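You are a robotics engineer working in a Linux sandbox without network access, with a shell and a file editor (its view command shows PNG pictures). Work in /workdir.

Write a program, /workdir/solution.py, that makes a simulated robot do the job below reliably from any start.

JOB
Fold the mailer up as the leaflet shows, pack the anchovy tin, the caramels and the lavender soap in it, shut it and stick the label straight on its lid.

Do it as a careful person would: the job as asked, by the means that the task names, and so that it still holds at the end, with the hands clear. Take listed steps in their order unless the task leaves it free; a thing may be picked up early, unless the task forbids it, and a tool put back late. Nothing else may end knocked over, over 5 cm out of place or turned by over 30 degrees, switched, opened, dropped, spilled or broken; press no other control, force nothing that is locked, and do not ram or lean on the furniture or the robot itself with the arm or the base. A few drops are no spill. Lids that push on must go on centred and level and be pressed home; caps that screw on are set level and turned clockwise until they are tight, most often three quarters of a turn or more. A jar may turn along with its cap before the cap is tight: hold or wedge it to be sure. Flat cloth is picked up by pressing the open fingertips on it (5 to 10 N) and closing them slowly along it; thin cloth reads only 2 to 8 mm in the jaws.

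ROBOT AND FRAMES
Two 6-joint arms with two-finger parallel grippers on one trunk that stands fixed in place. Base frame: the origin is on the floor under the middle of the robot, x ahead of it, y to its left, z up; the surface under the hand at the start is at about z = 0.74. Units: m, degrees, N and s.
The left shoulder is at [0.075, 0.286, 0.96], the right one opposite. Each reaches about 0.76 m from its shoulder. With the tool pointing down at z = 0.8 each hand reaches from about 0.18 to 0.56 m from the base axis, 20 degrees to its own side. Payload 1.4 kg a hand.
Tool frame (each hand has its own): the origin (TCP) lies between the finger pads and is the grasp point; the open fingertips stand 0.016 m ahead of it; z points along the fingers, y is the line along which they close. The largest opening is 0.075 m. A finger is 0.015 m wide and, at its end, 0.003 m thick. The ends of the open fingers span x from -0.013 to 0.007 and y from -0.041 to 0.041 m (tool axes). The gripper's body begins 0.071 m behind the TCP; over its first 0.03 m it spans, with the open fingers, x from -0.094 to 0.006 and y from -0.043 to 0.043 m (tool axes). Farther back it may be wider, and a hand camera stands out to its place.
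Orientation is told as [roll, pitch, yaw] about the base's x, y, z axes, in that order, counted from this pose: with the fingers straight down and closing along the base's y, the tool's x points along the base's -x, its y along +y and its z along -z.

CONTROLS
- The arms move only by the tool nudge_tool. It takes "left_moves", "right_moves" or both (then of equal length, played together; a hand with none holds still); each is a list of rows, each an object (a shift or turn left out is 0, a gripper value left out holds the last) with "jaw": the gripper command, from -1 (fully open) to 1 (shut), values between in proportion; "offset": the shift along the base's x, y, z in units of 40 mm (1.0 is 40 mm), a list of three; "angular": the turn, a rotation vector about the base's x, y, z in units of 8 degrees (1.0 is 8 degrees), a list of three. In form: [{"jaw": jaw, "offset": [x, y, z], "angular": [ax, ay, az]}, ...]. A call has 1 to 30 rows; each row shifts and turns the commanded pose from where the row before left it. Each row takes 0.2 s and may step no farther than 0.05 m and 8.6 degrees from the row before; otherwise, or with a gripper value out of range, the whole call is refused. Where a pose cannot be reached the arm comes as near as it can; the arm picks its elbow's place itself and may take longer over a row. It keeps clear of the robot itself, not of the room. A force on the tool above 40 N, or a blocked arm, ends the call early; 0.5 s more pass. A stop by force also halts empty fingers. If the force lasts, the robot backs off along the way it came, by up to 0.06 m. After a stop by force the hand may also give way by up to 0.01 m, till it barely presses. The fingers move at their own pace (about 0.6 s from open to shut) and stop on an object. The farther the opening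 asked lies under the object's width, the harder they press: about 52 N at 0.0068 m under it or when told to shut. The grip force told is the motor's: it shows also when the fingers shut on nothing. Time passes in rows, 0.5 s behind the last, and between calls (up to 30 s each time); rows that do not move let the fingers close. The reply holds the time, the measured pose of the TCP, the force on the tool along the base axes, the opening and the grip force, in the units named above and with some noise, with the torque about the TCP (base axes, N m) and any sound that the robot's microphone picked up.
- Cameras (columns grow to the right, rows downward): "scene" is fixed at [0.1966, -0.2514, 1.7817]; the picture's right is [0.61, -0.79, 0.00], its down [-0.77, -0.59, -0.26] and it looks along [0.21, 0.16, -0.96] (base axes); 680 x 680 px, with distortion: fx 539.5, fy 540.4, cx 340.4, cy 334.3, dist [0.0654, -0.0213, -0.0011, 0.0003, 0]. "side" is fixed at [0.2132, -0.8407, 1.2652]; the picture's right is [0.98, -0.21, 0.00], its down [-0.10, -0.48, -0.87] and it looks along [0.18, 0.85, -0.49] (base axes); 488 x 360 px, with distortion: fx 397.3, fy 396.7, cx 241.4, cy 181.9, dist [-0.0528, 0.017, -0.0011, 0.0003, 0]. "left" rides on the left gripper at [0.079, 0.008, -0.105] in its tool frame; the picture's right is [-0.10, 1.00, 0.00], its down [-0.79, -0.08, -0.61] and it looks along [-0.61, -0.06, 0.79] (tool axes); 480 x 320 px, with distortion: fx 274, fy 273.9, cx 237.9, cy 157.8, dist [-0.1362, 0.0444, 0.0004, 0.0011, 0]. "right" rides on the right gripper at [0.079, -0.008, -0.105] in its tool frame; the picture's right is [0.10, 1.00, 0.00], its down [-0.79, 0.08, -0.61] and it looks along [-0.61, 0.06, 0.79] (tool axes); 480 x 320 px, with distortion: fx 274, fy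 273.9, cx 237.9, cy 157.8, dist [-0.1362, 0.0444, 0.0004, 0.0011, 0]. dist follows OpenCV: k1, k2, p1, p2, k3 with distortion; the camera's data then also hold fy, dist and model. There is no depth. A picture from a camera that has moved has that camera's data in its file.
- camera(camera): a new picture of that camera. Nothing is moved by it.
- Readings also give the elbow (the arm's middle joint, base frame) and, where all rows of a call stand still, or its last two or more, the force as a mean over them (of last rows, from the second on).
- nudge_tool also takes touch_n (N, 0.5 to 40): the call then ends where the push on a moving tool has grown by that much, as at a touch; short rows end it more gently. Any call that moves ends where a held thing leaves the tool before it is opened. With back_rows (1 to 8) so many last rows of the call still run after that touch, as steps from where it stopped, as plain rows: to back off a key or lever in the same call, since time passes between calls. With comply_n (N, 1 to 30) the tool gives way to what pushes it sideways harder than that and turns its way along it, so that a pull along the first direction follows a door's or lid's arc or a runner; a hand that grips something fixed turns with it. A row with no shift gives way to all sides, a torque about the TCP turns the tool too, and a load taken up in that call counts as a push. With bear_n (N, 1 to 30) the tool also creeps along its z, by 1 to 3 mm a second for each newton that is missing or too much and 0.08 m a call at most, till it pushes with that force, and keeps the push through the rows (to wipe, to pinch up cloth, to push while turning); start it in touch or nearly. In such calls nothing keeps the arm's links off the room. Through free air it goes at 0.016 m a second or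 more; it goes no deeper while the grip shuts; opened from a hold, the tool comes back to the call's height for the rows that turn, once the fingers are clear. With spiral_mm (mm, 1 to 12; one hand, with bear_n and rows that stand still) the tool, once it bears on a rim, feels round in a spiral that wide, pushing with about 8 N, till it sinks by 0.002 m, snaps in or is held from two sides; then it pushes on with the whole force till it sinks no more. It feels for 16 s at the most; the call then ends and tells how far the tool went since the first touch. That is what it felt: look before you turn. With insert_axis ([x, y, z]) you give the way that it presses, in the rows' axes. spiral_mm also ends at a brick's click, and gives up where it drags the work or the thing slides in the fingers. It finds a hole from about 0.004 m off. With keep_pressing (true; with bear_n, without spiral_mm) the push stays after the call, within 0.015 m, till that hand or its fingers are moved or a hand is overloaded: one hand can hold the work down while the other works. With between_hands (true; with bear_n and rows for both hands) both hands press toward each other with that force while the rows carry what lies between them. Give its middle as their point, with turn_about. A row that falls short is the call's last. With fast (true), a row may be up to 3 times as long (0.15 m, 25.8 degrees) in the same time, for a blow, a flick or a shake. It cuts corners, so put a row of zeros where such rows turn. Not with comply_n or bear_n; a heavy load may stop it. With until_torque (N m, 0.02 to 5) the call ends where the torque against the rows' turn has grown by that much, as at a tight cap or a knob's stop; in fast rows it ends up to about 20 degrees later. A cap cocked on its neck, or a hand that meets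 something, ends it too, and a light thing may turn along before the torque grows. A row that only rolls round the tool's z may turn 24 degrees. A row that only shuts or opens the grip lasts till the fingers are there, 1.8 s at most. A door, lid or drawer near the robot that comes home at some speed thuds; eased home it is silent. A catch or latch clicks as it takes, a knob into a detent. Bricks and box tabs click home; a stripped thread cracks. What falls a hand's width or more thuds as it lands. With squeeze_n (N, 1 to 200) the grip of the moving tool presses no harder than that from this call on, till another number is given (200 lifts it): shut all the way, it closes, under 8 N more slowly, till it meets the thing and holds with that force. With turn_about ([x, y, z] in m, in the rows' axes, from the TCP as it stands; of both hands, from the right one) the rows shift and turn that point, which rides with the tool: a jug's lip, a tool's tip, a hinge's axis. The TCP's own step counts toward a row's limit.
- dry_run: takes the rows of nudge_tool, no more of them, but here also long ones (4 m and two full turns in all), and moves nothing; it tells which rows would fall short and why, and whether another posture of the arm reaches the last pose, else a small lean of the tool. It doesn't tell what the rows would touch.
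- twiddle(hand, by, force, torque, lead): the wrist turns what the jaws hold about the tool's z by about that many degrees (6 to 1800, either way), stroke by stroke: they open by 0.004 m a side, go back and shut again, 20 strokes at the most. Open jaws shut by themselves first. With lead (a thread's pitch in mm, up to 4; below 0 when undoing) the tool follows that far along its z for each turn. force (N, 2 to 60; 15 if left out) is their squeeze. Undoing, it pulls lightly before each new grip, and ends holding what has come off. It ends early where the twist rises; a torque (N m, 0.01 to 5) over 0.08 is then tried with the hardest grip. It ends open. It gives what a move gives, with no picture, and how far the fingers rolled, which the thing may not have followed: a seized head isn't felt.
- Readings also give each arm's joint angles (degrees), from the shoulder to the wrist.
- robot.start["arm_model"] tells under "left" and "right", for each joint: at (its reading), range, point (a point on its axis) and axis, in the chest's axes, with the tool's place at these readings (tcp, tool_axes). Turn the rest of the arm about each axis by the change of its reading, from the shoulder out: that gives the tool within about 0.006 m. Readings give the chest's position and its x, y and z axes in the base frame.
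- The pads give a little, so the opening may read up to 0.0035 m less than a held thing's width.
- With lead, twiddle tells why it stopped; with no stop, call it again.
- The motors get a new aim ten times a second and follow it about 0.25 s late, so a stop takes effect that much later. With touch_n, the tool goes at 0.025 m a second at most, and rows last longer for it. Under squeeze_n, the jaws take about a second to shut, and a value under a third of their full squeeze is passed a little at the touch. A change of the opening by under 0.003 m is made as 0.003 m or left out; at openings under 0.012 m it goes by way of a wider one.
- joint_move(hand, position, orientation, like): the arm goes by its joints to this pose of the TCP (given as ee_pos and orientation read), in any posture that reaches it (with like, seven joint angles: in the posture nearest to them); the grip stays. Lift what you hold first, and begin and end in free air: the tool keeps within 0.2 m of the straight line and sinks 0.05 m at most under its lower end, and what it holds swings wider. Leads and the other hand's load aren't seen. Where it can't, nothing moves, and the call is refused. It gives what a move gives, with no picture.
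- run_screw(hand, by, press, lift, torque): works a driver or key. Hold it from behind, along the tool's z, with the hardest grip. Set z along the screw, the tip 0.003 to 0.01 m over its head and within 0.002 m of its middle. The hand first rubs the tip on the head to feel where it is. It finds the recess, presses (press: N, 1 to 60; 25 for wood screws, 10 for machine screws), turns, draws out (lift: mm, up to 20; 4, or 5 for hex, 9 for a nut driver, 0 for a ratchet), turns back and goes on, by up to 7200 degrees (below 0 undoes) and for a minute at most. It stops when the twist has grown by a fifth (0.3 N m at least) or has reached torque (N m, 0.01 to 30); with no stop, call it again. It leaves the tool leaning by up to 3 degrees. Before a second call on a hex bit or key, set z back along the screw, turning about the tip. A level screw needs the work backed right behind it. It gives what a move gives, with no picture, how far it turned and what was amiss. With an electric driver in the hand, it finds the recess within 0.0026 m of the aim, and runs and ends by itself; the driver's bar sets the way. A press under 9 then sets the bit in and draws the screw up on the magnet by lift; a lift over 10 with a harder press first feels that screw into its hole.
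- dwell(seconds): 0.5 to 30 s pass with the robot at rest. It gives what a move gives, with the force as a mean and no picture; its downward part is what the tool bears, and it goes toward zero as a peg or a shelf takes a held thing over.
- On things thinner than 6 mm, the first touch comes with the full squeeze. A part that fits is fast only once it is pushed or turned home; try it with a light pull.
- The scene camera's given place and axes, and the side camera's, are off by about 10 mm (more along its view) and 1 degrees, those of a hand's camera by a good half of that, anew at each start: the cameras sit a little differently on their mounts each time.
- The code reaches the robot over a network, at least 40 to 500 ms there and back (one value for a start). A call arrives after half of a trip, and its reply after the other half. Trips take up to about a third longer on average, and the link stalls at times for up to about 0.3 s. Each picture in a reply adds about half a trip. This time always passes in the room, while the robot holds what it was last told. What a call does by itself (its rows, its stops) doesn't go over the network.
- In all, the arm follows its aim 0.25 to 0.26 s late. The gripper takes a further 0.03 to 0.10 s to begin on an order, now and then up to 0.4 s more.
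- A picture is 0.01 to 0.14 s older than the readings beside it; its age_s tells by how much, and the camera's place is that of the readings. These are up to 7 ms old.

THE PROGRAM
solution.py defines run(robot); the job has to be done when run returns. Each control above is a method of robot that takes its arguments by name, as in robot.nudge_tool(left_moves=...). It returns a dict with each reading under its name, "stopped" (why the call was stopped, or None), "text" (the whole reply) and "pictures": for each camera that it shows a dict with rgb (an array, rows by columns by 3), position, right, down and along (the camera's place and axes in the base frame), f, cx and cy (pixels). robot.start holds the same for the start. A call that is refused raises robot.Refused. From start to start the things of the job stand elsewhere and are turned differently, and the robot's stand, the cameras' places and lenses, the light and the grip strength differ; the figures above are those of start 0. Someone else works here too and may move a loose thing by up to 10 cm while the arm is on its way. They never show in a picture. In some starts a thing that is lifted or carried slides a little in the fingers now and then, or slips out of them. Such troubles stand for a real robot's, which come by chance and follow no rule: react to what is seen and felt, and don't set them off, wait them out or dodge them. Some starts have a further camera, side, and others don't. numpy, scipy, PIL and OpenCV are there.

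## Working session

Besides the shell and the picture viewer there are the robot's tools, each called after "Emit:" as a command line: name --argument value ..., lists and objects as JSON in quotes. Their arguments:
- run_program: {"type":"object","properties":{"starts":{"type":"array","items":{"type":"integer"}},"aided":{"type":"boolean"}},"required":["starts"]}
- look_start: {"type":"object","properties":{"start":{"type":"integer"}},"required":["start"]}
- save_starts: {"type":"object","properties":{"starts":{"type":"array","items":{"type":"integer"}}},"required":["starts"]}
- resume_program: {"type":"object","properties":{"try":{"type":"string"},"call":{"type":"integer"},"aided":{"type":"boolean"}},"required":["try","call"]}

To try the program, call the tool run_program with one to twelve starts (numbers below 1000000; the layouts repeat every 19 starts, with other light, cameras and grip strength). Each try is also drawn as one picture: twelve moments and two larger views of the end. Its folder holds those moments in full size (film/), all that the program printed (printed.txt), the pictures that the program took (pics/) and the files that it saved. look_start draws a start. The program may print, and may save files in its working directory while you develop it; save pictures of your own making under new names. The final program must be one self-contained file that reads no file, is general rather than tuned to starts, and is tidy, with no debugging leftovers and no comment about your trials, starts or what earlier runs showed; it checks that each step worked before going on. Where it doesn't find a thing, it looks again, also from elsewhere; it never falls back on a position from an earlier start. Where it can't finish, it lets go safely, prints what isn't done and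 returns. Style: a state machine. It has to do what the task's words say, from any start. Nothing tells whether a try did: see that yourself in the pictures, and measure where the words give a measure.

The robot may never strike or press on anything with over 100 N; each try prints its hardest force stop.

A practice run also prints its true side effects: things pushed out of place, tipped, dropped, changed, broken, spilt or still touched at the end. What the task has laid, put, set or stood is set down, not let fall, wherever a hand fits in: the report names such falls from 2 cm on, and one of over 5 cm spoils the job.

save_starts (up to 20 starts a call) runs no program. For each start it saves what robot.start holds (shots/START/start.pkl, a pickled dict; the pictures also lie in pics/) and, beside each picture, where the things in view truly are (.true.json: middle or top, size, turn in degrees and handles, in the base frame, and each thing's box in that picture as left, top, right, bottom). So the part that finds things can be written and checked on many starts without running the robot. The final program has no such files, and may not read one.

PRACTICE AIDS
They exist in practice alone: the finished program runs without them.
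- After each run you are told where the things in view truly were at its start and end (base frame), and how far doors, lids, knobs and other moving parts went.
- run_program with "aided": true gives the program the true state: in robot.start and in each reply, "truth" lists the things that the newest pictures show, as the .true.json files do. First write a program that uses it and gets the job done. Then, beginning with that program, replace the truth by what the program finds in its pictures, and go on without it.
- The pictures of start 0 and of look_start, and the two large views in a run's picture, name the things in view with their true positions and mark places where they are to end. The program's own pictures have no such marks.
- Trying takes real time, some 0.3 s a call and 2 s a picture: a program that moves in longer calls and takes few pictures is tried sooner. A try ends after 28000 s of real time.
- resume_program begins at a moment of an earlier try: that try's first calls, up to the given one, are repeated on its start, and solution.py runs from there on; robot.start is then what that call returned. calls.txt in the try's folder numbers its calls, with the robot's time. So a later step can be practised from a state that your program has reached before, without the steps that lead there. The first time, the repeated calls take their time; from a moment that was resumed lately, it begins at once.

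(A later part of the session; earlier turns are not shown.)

```bash
cd /workdir; cat src/g_lid.py src/z_job.py
```

```text
# ---------------------------------------------------------------- the lid and the label

LID_TOP = 0.0657
LABEL_PLACE = frame([0.0, -0.02, LID_TOP])  # as the leaflet shows it from above


def across(tilt, lean=30.0):
    """Axes of the right tool with its jaws across the lid's edge."""
    return aim(0, tilt, 0) @ DOWN @ aim(90, 0, lean)


class Closer(Packer):
    """The moves that shut the mailer and label it."""

    peeled = labelled = False

    def fold_wing(self, hand, fold):
        s, wing, helper = SIDE[hand], hand + " wing", OTHER[hand]
        swings = [(48, -6, -32), (46, -2, -31), (40, 39, -30)]

        def station(a):
            lid = self.angles["lid"] + np.interp(a, [0, 18, 45, 90, 155], [0, 11, 8, 2, -5])
            T = folded({**self.angles, wing: a, "lid": lid})[wing]
            R = sided(hand, *[np.interp(a, [0, 75, 155], k) for k in zip(*swings)])
            return tip_at(place(T, [0.176, s * 0.129, -0.005]), R), T[:3, 2], np.zeros(3)

        self.hold_side(helper, 14, -0.015)
        self.approach(hand, shifted(station(self.angles[wing] - 18)[0], [0, 0.04 * s, 0.01]), 0.12, SHUT)
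        self.go(hand, station(self.angles[wing] - 18)[0], step=0.012, rest=1, free=True)
        self.hands.settle(hand)
        force = self.swing(hand, wing, fold, station, 2.0, most=4.5, step=10, gain=100)
        self.set_crease(hand, wing, station, min(force, 1.5))
        self.leave(hand, -0.012 * station(self.angles[wing])[1], 0.06)
        self.let_go(helper)

    def crease_tuck(self, fold):
        """Pinch the tuck flap and turn it forward about its crease, while the lid is bent back."""
        def pinched(lid, tuck, depth=0.25):
            T = folded({**self.angles, "lid": lid, "tuck": tuck})["tuck"]
            return tip_at(place(T, [depth, 0.0, CARD / 2]), across(self.angles["back"] - 90 + lid + tuck, 34))

        def bend(*stops):
            for last, stop in zip(stops, stops[1:]):
                marks = np.linspace(last, stop, 7)[1:]
                self.angles.update(lid=stop[0], tuck=stop[1])
                self.follow({"right": [pinched(*m[:2]) for m in marks]}, pushes={"right": [m[2] * AHEAD for m in marks]})
                self.trace(f"bent {stop}", "right")

        self.hold_side("left", 14, -0.015)
        self.approach("right", shifted(pinched(self.angles["lid"], self.angles["tuck"], 0.257), -0.1 * LEFT), 0.15, jaws_at(0.04))
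        lid, tuck = self.angles["lid"], self.angles["tuck"]
        self.go("right", pinched(lid, tuck), step=0.012, rest=1, free=True)
        self.hands.settle("right")
        self.hands.grip("right", SHUT, squeeze_n=30)
        self.trace(f"pinched {self.hands['right'].opening}", "right")
        bend((lid, tuck, 0), *[stop for stop in ((-3, 28, 2.2), (-10, 66, 3.0)) if stop[1] > tuck + 10], (-22, fold, 3.4))
        self.hands.call("dwell", seconds=8)
        self.folds["tuck"] = fold
        bend((-22, fold, 3.4), (-8, 78, 1.2), (2, 58, -0.5))
        self.hands.grip("right", jaws_at(0.03), squeeze_n=200)
        self.go("right", pinched(0, 58, 0.305), step=0.015)
        self.let_go("left")

    def shut_lid(self, tuck):
        """Lead the open right fingertips, one on the tuck flap and one behind the lid.

        The flap is bent no farther than it takes to get it in: its spring holds the lid shut.
        """
        # For each stop: the angles of the lid and the flap; how far (mm) from their crease the one tip lies on the
        # flap, and the other down the lid and off it; and the push (N) down the lid and into it.
        stops = [[0, 44, 38, -26, 16, 0, 0], [2, 63, 36, -14, 16, 1.2, 0], [6, 80, 35, -2, 14, 2.8, -0.3], [9, 96, 34, 12, 7, 3.7, -0.5],
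                 [12, tuck - 8, 34, 22, 0, 4, -0.3], [30, tuck - 6, 34, 24, 0, 3.6, 2.0], [45, tuck - 5, 34, 26, 0, 2.8, 2.2],
                 [56, tuck, 34, 27, 0, 2.5, 2.2], [69, tuck, 33, 27, 0, 2, 2.4], [73, 75, 27, 26, 0, 0.5, 3],
                 [81, 25, 22, 25, 0, 0, 3.5], [91, -8, 22, 24, 0, 0, 7]]

        def station(stop):
            panels = folded({**self.angles, "lid": stop[0], "tuck": stop[1]})
            lead = place(panels["tuck"], [0.2368 + stop[2] / 1000, 0.015, 0])
            trail = place(panels["lid"], [0.2368 - stop[3] / 1000, 0.015, -stop[4] / 1000])
            R = across(np.degrees(np.arctan2(trail[2] - lead[2], trail[0] - lead[0])))
            return tip_at((lead + trail) / 2, R), jaws_at(length(lead - trail)), panels["lid"][:3, :3] @ [-stop[5], 0, stop[6]]

        first, jaw, _ = station(stops[0])
        self.approach("right", first, 0.205, jaw)
        self.hands.settle("right")
        for last, stop in zip(stops, stops[1:]):
            poses, jaws, pushes = zip(*[station(k) for k in np.linspace(last, stop, 5)[1:]])
            self.angles.update(lid=stop[0], tuck=max(stop[1], 90))
            self.follow({"right": poses}, {"right": jaws}, {"right": pushes}, squeeze_n=20)
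            self.trace(f"forked {stop[:5]} {self.hands['right'].opening}", "right")
        self.hands.call("dwell", seconds=15)
        self.let_go("right", 0.05)

    def at_feeder(self, tilt, lean):
        """Poses before the free end of the label, on the way to it, on it, and as it comes off."""
        return [self.sight.pose("feeder") @ tip_at([x, 0, z], across(tilt + more, lean))
                for x, z, more in ((-0.075, 0.078, 0), (-0.06, 0.076, 0), (-0.032, 0.073, 0), (-0.034, 0.095, 0), (-0.03, 0.125, 0), (-0.03, 0.165, 5))]

    def label_grip(self):
        """The tilt and the lean with which the right hand has room at the feeder."""
        if not self.peeled:
            router = Router(self.hands, "right", self.solids("feeder", *GOODS), 0.03)
            self.pinch = max(((tilt, lean) for tilt in (50, 45, 56, 40, 35) for lean in (-15, -30, 0, -45, 15)),
                             key=lambda way: min(0.015, router.room(self.at_feeder(*way)).min()))
        return self.pinch

    def peel_label(self, tilt, lean):
        """Pinch the free end of the label and draw it off the feeder."""
        aimed = self.at_feeder(tilt, lean)[0]
        self.travel("right", aimed, 0.11, jaws_at(0.03))
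        self.take_views(["right", "scene"])
        seen, poses = self.locate("feeder", 0.001), self.at_feeder(tilt, lean)
        if not seen or length((poses[0] - aimed)[:3, 3]) > 0.012:
            raise Moved("the label feeder has moved")
        self.hands.go("right", *poses[1:3], step=0.006, rest=1, free=True)
        self.hands.settle("right")
        self.hands.grip("right", SHUT, squeeze_n=20)
        self.trace(f"pinched {self.hands['right'].opening}", "right")
        self.hands.go("right", *poses[3:], step=0.005, rest=1)
        self.take_views()
        left = agreement(self.fit(["feeder"], {})[2], "feeder")[1]
        self.trace(f"peeled {left}", "right")
        self.expect(left < 0.5, "the label has stayed on the feeder")
        self.peeled = True
        self.loads["right"] = place(inverse(tip_at([0, 0, 0], across(90, lean))), [[x, y, 0] for x in (0.03, 0.07) for y in (-0.04, 0.04)])

    def lay_label(self, lean):
        """Set the far edge of the label on the lid, and lower the rest about it."""
        def arc(a):
            return LABEL_PLACE @ tip_at([0.041 - 0.073 * np.cos(np.radians(a)), 0, 0.073 * np.sin(np.radians(a))], across(55, lean))

        self.approach("right", shifted(arc(42), 0.025 * UP), 0.16)
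        self.go("right", shifted(arc(42), 0.008 * UP), step=0.008, rest=1, free=True)
        self.hands.settle("right")
        self.follow({"right": [arc(a) for a in np.linspace(42, 22, 8)]}, rest=1)
        self.follow({"right": [arc(a) for a in np.linspace(22, 3, 8)]}, pushes={"right": -1.5 * UP}, rest=1)
        self.loads.pop("right", None)
        self.go("right", shifted(arc(3), [0.004, 0, 0.006]), step=0.002, jaw=jaws_at(0.014), squeeze_n=200, rest=2)
        self.go("right", shifted(arc(3), [-0.012, 0, 0.008]), step=0.002, rest=2)
        self.go("right", shifted(arc(3), [-0.035, 0, 0.012]), step=0.003, rest=2)

    def dab_label(self, where=LABEL_PLACE):
        """Press the label on all over with the open fingertips, from its far edge to its near one."""
        def at(x, z):
            return where @ tip_at([x, 0, z], aim(0, 12, 0), SPINE)

        self.approach("right", at(0.036, 0.03), 0.11, jaws_at(0.022))
        for opening in (0.022, 0.066):
            self.go("right", at(0.036, 0.012), jaw=jaws_at(opening), rest=2)
            for x in np.linspace(0.039, -0.041, 8):
                self.follow({"right": [at(x, z) for z in (0.008, 0.003, 0, 0, 0, 0, 0.002, 0.008)]},
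                            pushes={"right": [-force * UP for force in (0, 0, 3, 8, 8, 8, 0, 0)]})
        self.go("right", at(-0.041, 0.055))

    def find_label(self):
        """The local pose of the label, if it lies on the lid."""
        self.look(0.002)
        self.sight.suppose("label", self.box @ LABEL_PLACE)
        where = inverse(self.box) @ self.sight.pose("label") if self.locate("label", 0.004) else None
        del self.sight.heights["label"]
        return where if where is not None and length(where[:2, 3]) < 0.06 else None

    def stick_label(self, tilt, lean):
        where = self.find_label() if self.peeled and "right" not in self.loads else None
        if where is None:
            if "right" not in self.loads:
                self.peel_label(tilt, lean)
            self.lay_label(lean)
            self.go("right", LABEL_PLACE @ tip_at([-0.06, 0, 0.06], across(30, lean)), rest=1, free=True)
            where = self.find_label()
        self.expect(where is not None, "the label isn't on the lid")
        self.dab_label(frame(where[:3, 3], rz(wrap(heading(where), 90))))
        self.labelled = True


# ---------------------------------------------------------------- the job

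# A step: whether it is done, its moves, the choices of arguments for them, and how far creases may be folded afterwards.
Step = namedtuple("Step", "name done moves ways ranges")
ATTEMPTS, MISHAPS = 5, 30
# For each kind of crease: its first and its greatest fold, the angle to which it should spring back, and the least that will do.
FOLDS = {"back": (150, 160, 86, 74), "front": (152, 160, 86, 74), "ear": (142, 158, 86, 66), "wing": (155, 165, 92, 74),
         "tuck": (105, 125, 55, 38)}


class Job(Planner):
    """The state machine. Each state is a method that gives the next state."""

    def __init__(self, hands):
        super().__init__(hands)
        self.step, self.way, self.attempts, self.mishaps, self.surveyed = None, None, Counter(), 0, False

    def further(self, crease):
        """How far to fold a crease for it to spring back as it should."""
        first, most, aim, _ = FOLDS[crease.split()[-1]]
        last = self.folds.get(crease, 0.0)
        return first if last < first else min(last + max(aim - self.angles[crease], 0.0) / 0.55, most)

    def stays(self, crease, short):
        """Whether a crease is no more than so many degrees short of its angle, or will do and can't be folded farther."""
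        _, most, aim, least = FOLDS[crease.split()[-1]]
        return self.angles[crease] > (least if self.folds.get(crease, 0.0) >= most else aim - short)

    def agenda(self):
        """The steps in their order."""
        a, further, stays, sides = self.angles, self.further, self.stays, ("right", "left")
        begun = bool(self.locked) or max(a[c] for c in CREASES if "ear" in c) > 30
        back = {("back",): (20, 116), ("lid",): (-16, 24), **{(h + " wing",): (-8, 32) for h in HANDS},
                **{(h + " back ear",): (-24, 12) for h in HANDS}}
        steps = [Step("crease the front and back walls", min(a["front"], a["back"]) > 24, "crease_walls", [(h,) for h in sides],
                      {("back",): (0, 72), ("front",): (0, 72)}),
                 Step("raise the back wall", a["back"] > 43, "overfold_back", [(h, 105) for h in HANDS], back),
                 Step("stand the back wall up", begun or stays("back", 5), "overfold_back", [(h, further("back")) for h in HANDS], back),
                 Step("stand the front wall up", begun or stays("front", 5), "overfold_front", [(h, further("front")) for h in sides],
                      {("front",): (20, 116), **{(h + " front ear",): (-24, 12) for h in HANDS}})]
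        for hand, end in (("right", "front"), ("left", "front"), ("right", "back"), ("left", "back")):
            ear = f"{hand} {end} ear"
            steps.append(Step(f"fold the {ear} in", a[hand + " outer"] > 35 or stays(ear, 11), "fold_ear",
                              [(hand, end, further(ear))], {(ear,): (-20, 120)}))
        for hand in sides:
            bends = {(hand + " outer",): (0, 96), (hand + " top", hand + " inner"): (0, 30)}
            steps.append(Step(f"raise the {hand} side", a[hand + " outer"] > 35, "raise_side", [(hand,)], bends))
            steps.append(Step(f"roll the {hand} side in", hand in self.locked, "roll_side", [(hand, twist) for twist in (8, 15)],
                              {(hand + " outer",): (0, 96), (hand + " top",): (0, 92), (hand + " inner",): (0, 116),
                               ("front",): (68, 96), ("back",): (68, 96),
                               **{(f"{OTHER[hand]} {end} ear",): (40, 108) for end in ("front", "back")}}))
        steps += [Step(f"pack the {name}", name in self.stowed, "pack", [(name,)], {}) for name in GOODS]
        for hand in sides:
            wing = hand + " wing"
            steps.append(Step(f"fold the {wing} in", a["lid"] > 60 or stays(wing, 11), "fold_wing", [(hand, further(wing))],
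                              {("lid",): (-20, 28), (wing,): (0, 120)}))
        steps.append(Step("crease the tuck flap", a["lid"] > 60 or stays("tuck", 10), "crease_tuck", [(further("tuck"),)],
                          {("lid",): (-20, 28), ("tuck",): (0, 100)}))
        steps.append(Step("shut the lid", a["lid"] > 85, "shut_lid", [(110,)], {("lid",): (0, 96)}))
        steps.append(Step("stick the label on", self.labelled, "stick_label", [self.label_grip()], {}))
        return steps

    def withdraw(self, hand):
        """Ease any push, let go of the card, and draw back; a load stays in the jaws."""
        arm = self.hands[hand]
        if hand in self.loads and self.hands.carrying and not self.holding(self.carried):
            self.release(hand, 0.075)
        self.hands.ease(hand)
        if hand not in self.loads and arm.opening > 0.0015:
            self.hands.grip(hand, jaws_at(min(arm.opening + 0.02, 0.075)), squeeze_n=200)
        arm.contact, router = TIP, self.router(hand)
        if arm.tip[2] < TABLE + 0.14:
            ways = [shifted(arm.goal, 0.07 * unit(way)) for way in (-arm.goal[:3, 2], UP - arm.goal[:3, 2], UP, arm.points[0] - arm.tip)]
            self.hands.go(hand, max(ways, key=lambda T: router.room(line(arm.goal, T, 0.01)).sum()), step=0.012)

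    def put_back(self, hand):
        """Set what a hand still holds down where it came from."""
        if self.hands.carrying:
            self.put(self.carried, self.origin, 0.095)
        else:
            self.travel(hand, self.at_feeder(*self.pinch)[3], 0.16)
            self.release(hand, 0.03)

    # ------------------------------------------------------------ states

    def surveying(self):
        self.survey()
        self.surveyed = True
        return "choosing"

    def choosing(self):
        self.step = next((step for step in self.agenda() if not step.done), None)
        if self.step is None:
            return "finishing"
        self.attempts[self.step.name] += 1
        return "arranging" if self.attempts[self.step.name] <= ATTEMPTS else "finishing"

    def arranging(self):
        enough = LEAST * max(1, self.attempts[self.step.name]) if self.way else np.inf
        self.way = self.arrange([step for step in self.agenda() if not step.done], enough)
        return "working"

    def working(self):
        self.trace(f"== {self.step.name} {self.way}")
        getattr(self, self.step.moves)(*self.way)
        return "checking"

    def checking(self):
        for hand in HANDS:
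            self.park(hand)
        self.expect(self.check(self.step.ranges, 0.005), "the mailer can't be seen")
        if self.step.moves == "roll_side" and self.attempts[self.step.name] > 1 and self.angles[self.way[0] + " outer"] > 82:
            self.lock(self.way[0])
        return "choosing"

    def recovering(self):
        """Get the hands clear, and find out how things stand."""
        self.mishaps += 1
        if self.mishaps > MISHAPS:
            return "finishing"
        if not self.surveyed:
            return "surveying"
        for move in (self.withdraw, self.park):
            for hand in sorted(HANDS, key=lambda h: h == self.holder):
                with suppress(Trouble):
                    move(hand)
        if not self.reassess(self.step.ranges):
            self.seek(["mailer"])
        loose = [name for name in GOODS if name not in self.stowed and not (self.hands.carrying and name == self.carried)]
        lost = [thing for thing in ["feeder"] * (not self.peeled) + loose if not self.locate(thing, 0.003)]
        if lost:
            self.seek(lost)
        return "choosing"

    def finishing(self):
        for hand in HANDS:
            with suppress(Trouble, self.hands.robot.Refused):
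                if hand in self.loads:
                    self.put_back(hand)
                self.rise(hand, 0.1)
                self.park(hand) if self.surveyed else self.stand_aside(hand)
        left = [step.name for step in self.agenda() if not step.done] if self.surveyed else ["find the things"]
        print("Not done: " + "; ".join(left) if left else "The mailer is folded, packed, shut and labelled.")

    def advance(self, state):
        """Go through one state. Gives the next, or None at the end."""
        try:
            return getattr(self, state)()
        except (Trouble, self.hands.robot.Refused) as trouble:
            print(f"While {state}: {trouble}")
            if isinstance(trouble, Moved) and self.step:
                self.attempts[self.step.name] -= 0.75
            return "recovering"


def run(robot):
    job, state = Job(Hands(robot)), "surveying"
    while state:
        state = job.advance(state)
```

```bash
cd /workdir; cat src/b_mailer.py src/d_base.py
```

```text
# ---------------------------------------------------------------- the things
# The mailer's own frame: origin under the middle of the floor panel, x toward the lid, y to the left, z up.

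CARD = 0.0028
UP = np.array([0.0, 0.0, 1.0])


def mirrored(half):
    return half + [(x, -y) for x, y in half[::-1]]


def cut_blank():
    """Each panel as (parent, point on its crease, direction away from the crease, outline on the flat blank)."""
    notch = [(-120.8 + 11 * np.cos(a), 11 * np.sin(a)) for a in np.radians([22, 56, 90])]
    tuck = [(236.8, 81.5), (274, 81.5), (286, 77), (292.8, 62)]
    ear = [(61, 95), (61, 148), (103.5, 148), (117.8, 122.5), (119, 95)]
    wing = [(124, 87.5), (128, 100), (136.8, 112), (173.5, 140), (210.5, 140), (229.5, 87.5)]
    panels = {
        "floor": (None, (0, 0), (1, 0), mirrored([(-59, 98.3), (59, 98.3)])),
        "front": ("floor", (-59, 0), (-1, 0), mirrored(notch + [(-120.8, 95), (-59, 95)])),
        "back": ("floor", (59, 0), (1, 0), mirrored([(59, 95), (122.2, 95)])),
        "lid": ("back", (122.2, 0), (1, 0), mirrored([(122.2, 87.5), (236.8, 87.5)])),
        "tuck": ("lid", (236.8, 0), (1, 0), mirrored(tuck)),
    }
    for hand, s in SIDE.items():
        sided = {
            "front ear": ("front", 95, [(-x, y) for x, y in ear]),
            "back ear": ("back", 95, ear),
            "wing": ("lid", 87.5, wing),
            "outer": ("floor", 98.3, [(-59.8, 98.3), (-59.8, 161.3), (59.8, 161.3), (59.8, 98.3)]),
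            "top": (hand + " outer", 161.3, [(-56, 161.3), (-56, 168.2), (56, 168.2), (56, 161.3)]),
            "inner": (hand + " top", 168.2, [(-56, 168.2), (-53, 227), (53, 227), (56, 168.2)]),
        }
        for name, (parent, crease, outline) in sided.items():
            panels[f"{hand} {name}"] = (parent, (0, s * crease), (0, s), [(x, s * y) for x, y in outline])
    return {name: (parent, np.r_[np.array(point) / 1000, CARD / 2], np.r_[out, 0.0], np.array(outline) / 1000)
            for name, (parent, point, out, outline) in panels.items()}


PANELS = cut_blank()


def folded(angles):
    """For each panel, the pose that takes points of the flat blank to their folded place."""
    poses = {None: np.eye(4)}
    for name, (parent, point, out, _) in PANELS.items():
        R = turn(np.array([out[1], -out[0], 0]) * np.radians(angles.get(name, 0.0)))
        poses[name] = poses[parent] @ frame(point - R @ point, R)
    return poses


def hinges(panel):
    """The creases between a panel and the floor."""
    return [] if panel == "floor" else [panel] + hinges(PANELS[panel][0])


def rectangle(length, width):
    return np.array([(1, 1), (-1, 1), (-1, -1), (1, -1)]) * [length / 2, width / 2]


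CREASES = [name for name in PANELS if name != "floor"]
GOODS = {
    "anchovy tin": {"size": (0.092, 0.048, 0.018), "hand": "left", "bed": 0.054, "lean": 10},
    "caramels": {"size": (0.085, 0.042, 0.018), "hand": "left", "bed": -0.057, "lean": -10},
    "lavender soap": {"size": (0.062, 0.040, 0.018), "hand": "right", "bed": -0.003, "lean": 0},
}
LABEL = rectangle(0.092, 0.091)  # in the feeder's frame, whose x points from the label's free end into the feeder
FEEDER, FEEDER_TOP = rectangle(0.118, 0.12) + [0.036, 0], 0.075
LEAFLET = frame(R=ry(-59))  # the sheet, in the frame of the middle of its lower edge


# ---------------------------------------------------------------- looking and getting about

AHEAD, LEFT = np.array([1.0, 0.0, 0.0]), np.array([0.0, 1.0, 0.0])
SPINE = np.array([0.007, 0.0, 0.016])  # the end of the fingers' straight edge
AREAS = {"mailer": (0.18, 0.62, -0.3, 0.38), "feeder": (0.25, 0.8, -0.65, 0.2), "leaflet": (0.5, 0.95, -0.4, 0.5),
         **{name: (0.15, 0.8, -0.62, 0.68) for name in GOODS}}
YAWS = {"mailer": np.arange(0, 360, 6), "feeder": np.arange(-70, 71, 10), "leaflet": np.arange(-32, 33, 4),
        **{name: np.arange(0, 180, 15) for name in GOODS}}


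class Moved(Trouble):
    """A thing is no longer where the hand set out for."""


def jaws_at(opening):
    return 1 - 2 * opening / 0.075


def sided(hand, yaw, ahead, leftward):
    """Tool axes as given for work on the left side, mirrored for the right."""
    return aim(SIDE[hand] * yaw, ahead, SIDE[hand] * leftward)


def agreement(marks, name):
    """How many marks of a thing or a panel the pictures should show, and the share of them that they do."""
    agreed = [ok for *owners, ok in marks if name in owners]
    return len(agreed), sum(agreed) / max(len(agreed), 1)


class Worker:
    """Looks at the things and moves the hands among them. Poses called local are in the mailer's frame."""

    def __init__(self, hands):
        self.hands, self.sight = hands, Sight(hands)
        self.angles, self.square = dict.fromkeys(CREASES, 0.0), set()
        self.loads, self.edges, self.views, self.marks = {}, [], [], []

    @property
    def box(self):
        return self.sight.pose("mailer")

    def expect(self, condition, otherwise):
        if not condition:
            raise Trouble(otherwise)

    def trace(self, text, hand=None, tip=TIP):
        pass

    # ------------------------------------------------------------ looking

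    def take_views(self, cameras=None):
        """New pictures; a hand that presses on something is bent, and takes none."""
        self.views = [self.sight.view(c) for c in cameras or self.sight.cameras if c not in HANDS or length(self.hands[c].push) < 5]

    def tell_creases(self):
        self.sight.state[STATE["creases"]] = np.radians([self.angles[c] for c in CREASES])

    def fit(self, things, slack):
        """Fit to the newest pictures; slack holds the creases that are in more doubt than usual."""
        self.tell_creases()
        return self.sight.fit(self.views, things, [0.5 if c in self.square else slack.get(c, 2.0 if self.angles[c] else 0.7) for c in CREASES])

    def search(self, thing, near=False):
        """Search the newest pictures for a thing: near its last place, or all over."""
        area, yaws, height = AREAS.get(thing), YAWS.get(thing), TABLE
        if near:
            x, y, height = self.sight.pose(thing)[:3, 3]
            area = (x - 0.14, x + 0.14, y - 0.14, y + 0.14)
            yaws = heading(self.sight.pose(thing)) + np.arange(-60, 61, 6) if thing in ("mailer", "label") else yaws
        self.tell_creases()
        pose, match = self.sight.find(self.views, thing, area, yaws, height)
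        self.trace(f"search {thing} {match:.2f}")
        return pose if match > (0.2 if thing == "leaflet" else 0.45) else None

    def locate(self, thing, stirred=0.0, slack={}, anywhere=False):
        """Measure a thing in the newest pictures, where it may have shifted by so much.

        Gives the share of its edges that agree, or 0 if it wasn't seen.
        """
        sight, tries = self.sight, []
        for searching in (False, True):
            kept, known = (sight.state.copy(), sight.doubt.copy(), dict(sight.heights)), thing in sight.heights
            pose = self.search(thing, known and not anywhere) if searching else sight.pose(thing) if known else None
            if pose is not None:
                shift = 0.012 if searching else stirred
                sight.suppose(thing, pose, shift, shift * (300 if thing == "mailer" else 700))
                state, doubt, marks = self.fit([thing], slack)
                count, share = agreement(marks, thing)
                self.trace(f"locate {thing} {count} {share:.2f}")
                if count >= 8:
                    tries.append((share - 0.1 * searching, pose, state, doubt, marks))
            sight.state, sight.doubt, sight.heights = kept
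            if tries and tries[-1][0] > 0.72:
                break
        share, pose, state, doubt, self.marks = max(tries, key=lambda t: t[0], default=(0,) * 5)
        if share < 0.45:
            return 0.0
        sight.heights[thing] = pose[2, 3]
        sight.accept(state, doubt)
        if thing == "mailer":
            for crease, angle in zip(CREASES, np.degrees(state[STATE["creases"]])):
                if crease not in self.square and (self.angles[crease] or crease in slack):
                    self.angles[crease] = angle
        return share

    def look(self, stirred=0.003, slack={}, cameras=None):
        """Look at the mailer. Tells whether it was seen."""
        self.take_views(cameras)
        return self.locate("mailer", stirred, slack)

    def measure(self, creases, low, high):
        """Find in the newest pictures how far some creases, which bend alike, are folded."""
        self.tell_creases()
        step, expected = 4.0 / len(creases), self.angles[creases[0]]
        angles = np.arange(low, high + 1.0, step) + 1e-3
        moving = "floor" if creases[0] == self.sight.root else creases[0]
        best = angles[(self.sight.scan(self.views, creases, angles, step, moving) - 0.04 * abs(angles - expected)).argmax()]
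        new, old = self.sight.scan(self.views, creases, [best, expected], step, "floor")
        self.trace(f"scan {creases[0]} {expected:.0f} {best:.0f} {new - old:.0f}")
        if new - old > 0.05 * abs(best - expected):
            self.angles.update(dict.fromkeys(creases, best))

    def check(self, ranges, stirred=0.003):
        """Look at the mailer after work on some creases; ranges tells for each group how far it may be folded now."""
        self.take_views()
        return self.assess(ranges, stirred)

    def assess(self, ranges, stirred):
        """Measure the creases that were worked on, and any other whose panel isn't where it should be."""
        ranges = {group: span for group, span in ranges.items() if group[0] not in self.square}
        worked = [crease for group in ranges for crease in group]
        seen = self.locate("mailer", stirred, dict.fromkeys(worked, 6.0))
        for group, span in ranges.items():
            self.measure(group, *span)
        seen = self.locate("mailer", 0.001 if seen else stirred, dict.fromkeys(worked, 2.5))
        counts = {c: agreement(self.marks, c) for c in CREASES if seen and c not in worked and c not in self.square
                  and not ("ear" in c and self.angles[c.split()[0] + " outer"] > 35)}
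        strays = [crease for crease, (count, share) in counts.items() if count >= 10 and share < 0.45]
        for crease in strays:
            self.measure((crease,), -20 * ("ear" in crease), 116)
        return self.locate("mailer", 0.001, dict.fromkeys(strays, 2.5)) if strays else seen

    def reassess(self, ranges):
        """Look at the mailer after a mishap: till its sides are up, it may lie on its floor or on its back."""
        sight, outcomes = self.sight, []
        self.take_views()
        for root in ("floor", "back") if 3 < max(self.angles["back"], 90 * (("back",) in ranges)) else ("floor",):
            kept = sight.state.copy(), sight.doubt.copy(), dict(self.angles)
            sight.root = root
            outcomes.append((self.assess(ranges, 0.008) + 0.03 * (root == "floor"), root, sight.state, sight.doubt, self.angles))
            sight.state, sight.doubt, self.angles = kept
            if outcomes[0][0] > 0.85:
                break
        share, sight.root, state, doubt, self.angles = max(outcomes, key=lambda outcome: outcome[0])
        sight.accept(state, doubt)
        return share > 0.4

    # ------------------------------------------------------------ getting about

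    def solid(self, thing):
        """A slab that covers a thing other than the mailer."""
        pose = self.sight.pose(thing)
        if thing == "feeder":
            return Slab(pose, np.vstack([FEEDER, LABEL]), FEEDER_TOP + 0.002)
        if thing == "leaflet":
            return Slab(pose @ LEAFLET @ frame(-0.05 * UP), rectangle(0.3, 0.425) + [0.148, 0], 0.05)
        return Slab(pose, rectangle(*GOODS[thing]["size"][:2]), GOODS[thing]["size"][2])

    def solids(self, *but):
        return [self.solid(thing) for thing in self.sight.heights if thing not in ("mailer", "label") + but]

    def panels(self):
        """The local pose of each panel."""
        poses = folded(self.angles)
        return {name: inverse(poses[self.sight.root]) @ poses[name] for name in PANELS}

    def outline(self):
        """Local points along the edges of the panels."""
        panels = self.panels()
        return np.vstack([place(panels[p.name], np.vstack([p.corners, p.marks[1::3, :3]])) for p in PARTS if p.thing == "mailer"])

    def router(self, hand, jaw=None, but=()):
        opening = self.hands[hand].opening if jaw is None else 0.075 * (1 - jaw) / 2
        raised = [Slab(self.box @ T, PANELS[name][3], CARD) for name, T in self.panels().items() if abs(T[2, 2] - 1) + abs(T[2, 3]) > 0.003]
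        return Router(self.hands, hand, raised + self.solids(*but), opening, self.loads.get(hand))

    def rise(self, hand, height):
        """Lift a hand to a height: straight up, or where its arm is stretched, toward the shoulder."""
        arm = self.hands[hand]
        lift, inward = TABLE + height - place(arm.goal, TIP)[2], unit((arm.points[0] - arm.goal[:3, 3]) * [1, 1, 0])
        if lift > 0.002:
            ends = [shifted(arm.goal, lift * (UP + share * inward)) for share in (0, 0.3, 0.7)]
            self.hands.go(hand, max(ends, key=lambda T: min(arm.slack(arm.posture(T)), 0.0)))

    def travel(self, hand, pose, height, jaw=None):
        """To a pose, by way of a height over the table."""
        self.rise(hand, min(height, 0.1))
        self.hands.anchor(hand)
        router, fall = self.router(hand, jaw), max(0.0, TABLE + height - place(pose, TIP)[2])
        ways = [way * fall * share for share in (1, 0.5) for way in (UP, UP / 2 + pose[:3, 2] / min(2 * pose[2, 2], -1), pose[:3, 2] / min(pose[2, 2], -0.5))]
        above = max((shifted(pose, way) for way in ways), key=lambda T: min(0.012, router.room(line(pose, T, 0.02)).min()))
        self.trace(f"room {hand[0]} {router.room(line(pose, above, 0.02) + [pose]).min() * 1e3:.0f}")
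        self.hands.go(hand, *router.route(above), pose, jaw=jaw, rest=1, free=True)

    def reach(self, hand, local, height, jaw=None):
        self.travel(hand, self.box @ local, height, jaw)

    def approach(self, hand, local, height, jaw=None):
        """Travel to a local pose, and make sure there that the mailer has stayed."""
        aimed = self.box @ local
        self.reach(hand, local, height, jaw)
        seen = self.look(cameras=["scene", *HANDS]) or self.look(0.01)
        if not seen or length((self.box @ local - aimed)[:3, 3]) > 0.012:
            raise Moved("the mailer has moved")
        if length(gap(self.box @ local, self.hands[hand].goal)[:3]) > 0.0015:
            self.go(hand, local, step=0.004, rest=1, free=True)

    def park(self, hand):
        """Wait beside the mailer, with the camera on it."""
        x, y = self.box[:2, 3]
        pose = tip_at([max(x - 0.07, 0.29), y + SIDE[hand] * 0.25, TABLE + 0.16], sided(hand, -25, 8, -14))
        if length(gap(pose, self.hands[hand].goal)) > 0.04:
            self.travel(hand, pose, 0.12)

    def go(self, hand, *poses, push=None, **options):
        """Straight lines through local poses, with a local push."""
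        self.hands.go(hand, *[self.box @ T for T in poses], push=None if push is None else self.box[:3, :3] @ push, **options)

    def follow(self, paths, jaws=None, pushes={}, **options):
        """Paths of local poses, with local pushes."""
        self.hands.follow({h: [self.box @ T for T in path] for h, path in paths.items()}, jaws,
                          pushes={h: np.asarray(p) @ self.box[:3, :3].T for h, p in pushes.items()}, **options)

    def press(self, hand, push, rows=3):
        self.hands.press(hand, self.box[:3, :3] @ push, rows)

    def take_along(self, hands, shifts):
        """Move a thing on which these hands press over the table, by a stack of ever greater shifts."""
        arms = {h: self.hands[h] for h in hands}
        paths = {h: shifts @ tip_at(place(arm.pose, arm.contact), arm.goal[:3, :3], arm.contact) for h, arm in arms.items()}
        drags = {h: 2 * unit(np.gradient(place(paths[h], arm.contact), axis=0) + 1e-9) for h, arm in arms.items()}
        self.hands.follow(paths, pushes={h: drags[h] - 4 * UP for h in arms}, rest=2)
        for _ in range(3):
            lags = [(place(arm.goal, arm.contact) - place(arm.pose, arm.contact)) * [1, 1, 0] for arm in arms.values()]
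            self.trace(f"lags {np.array(lags)[:, :2].ravel() * 1e3}")
            if max(map(length, lags)) < 0.003:
                break
            for arm, lag in zip(arms.values(), lags):
                arm.push = 2 * lag / max(length(lag), 0.004) - 4 * UP
            self.hands.send({h: [arm.correct()] * 3 for h, arm in arms.items()})

    def lift_off(self, hands):
        arms = {h: self.hands[h] for h in hands}
        self.hands.follow({h: [arm.goal] * 2 for h, arm in arms.items()}, pushes=dict.fromkeys(arms, -3 * UP))
        self.hands.follow({h: line(arm.goal, shifted(arm.goal, 0.025 * UP), 0.008) for h, arm in arms.items()})
        for arm in arms.values():
            arm.contact = TIP

    # ------------------------------------------------------------ the survey

    def stand_aside(self, hand, x=0.28, y=0.5):
        pose = tip_at([x, SIDE[hand] * y, TABLE + 0.23], sided(hand, 0, 0, 0))
        self.hands.anchor(hand)
        jaw = None if hand in self.loads else OPEN
        self.hands.go(hand, *self.router(hand, jaw).route(pose), jaw=jaw, rest=1, free=True)

    def calibrate(self, hand):
        """Look at the blank from many sides, which tells the errors of the arm and of its camera."""
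        views, mount = [], self.sight.view(hand).mount
        for swing in ((0, 0, 0), (-40, 22, 5), (-95, 8, -12), (-55, -6, -38), (0, 25, -20), (35, 8, -48), (85, 0, -35), (50, -10, -15)):
            R, router = sided(hand, *swing), self.router(hand, OPEN)
            ray = R @ unit([-0.42, 0, 1])
            target = place(self.box, [0.05, 0, 0])
            poses = [tip_at(target + shift - far * ray, R, mount[:3, 3]) for far in (0.3, 0.35)
                     for shift in np.array([(x, SIDE[hand] * y, 0) for y in (0, 0.06, 0.12) for x in (0, -0.05, 0.05, -0.1)])]
            poses = [T for T, room in zip(poses, router.room(poses)) if room > 0.025 and place(T, TIP)[2] > TABLE + 0.115]
            if poses:
                self.hands.go(hand, *router.route(poses[0]), rest=1, free=True)
                self.look(cameras=[hand], stirred=0.0001)
                views += self.views
        self.expect(len(views) > 3, f"the {hand} hand can't look at the blank")
        self.sight.find_fingertips(hand, views)

    def seek(self, things):
        """Find things, from one place after another till all are found."""
        for x, y in ((0.28, 0.5), (0.26, 0.34), (0.24, 0.57), (0.37, 0.24)):
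            for hand in sorted(HANDS, key=lambda h: -SIDE[h] * self.hands[h].tip[1]):
                self.stand_aside(hand, x, y)
            self.take_views()
            self.edges = max(self.edges, self.sight.table_edges(self.views[0]), key=len)
            if "leaflet" in things and self.search("leaflet") is not None:
                self.sight.suppose("leaflet", self.search("leaflet"))
            things = [t for t in things if not (t in self.sight.heights if t == "leaflet" else self.locate(t, 0.004, anywhere=True))]
            if not things:
                return
        self.expect(things == ["leaflet"], f"not found: {', '.join(things)}")

    def survey(self):
        self.hands.limber()
        self.seek(["mailer"])
        for hand in HANDS:
            self.calibrate(hand)
            self.stand_aside(hand)
        self.seek(["mailer", "feeder", "leaflet", *GOODS])
```

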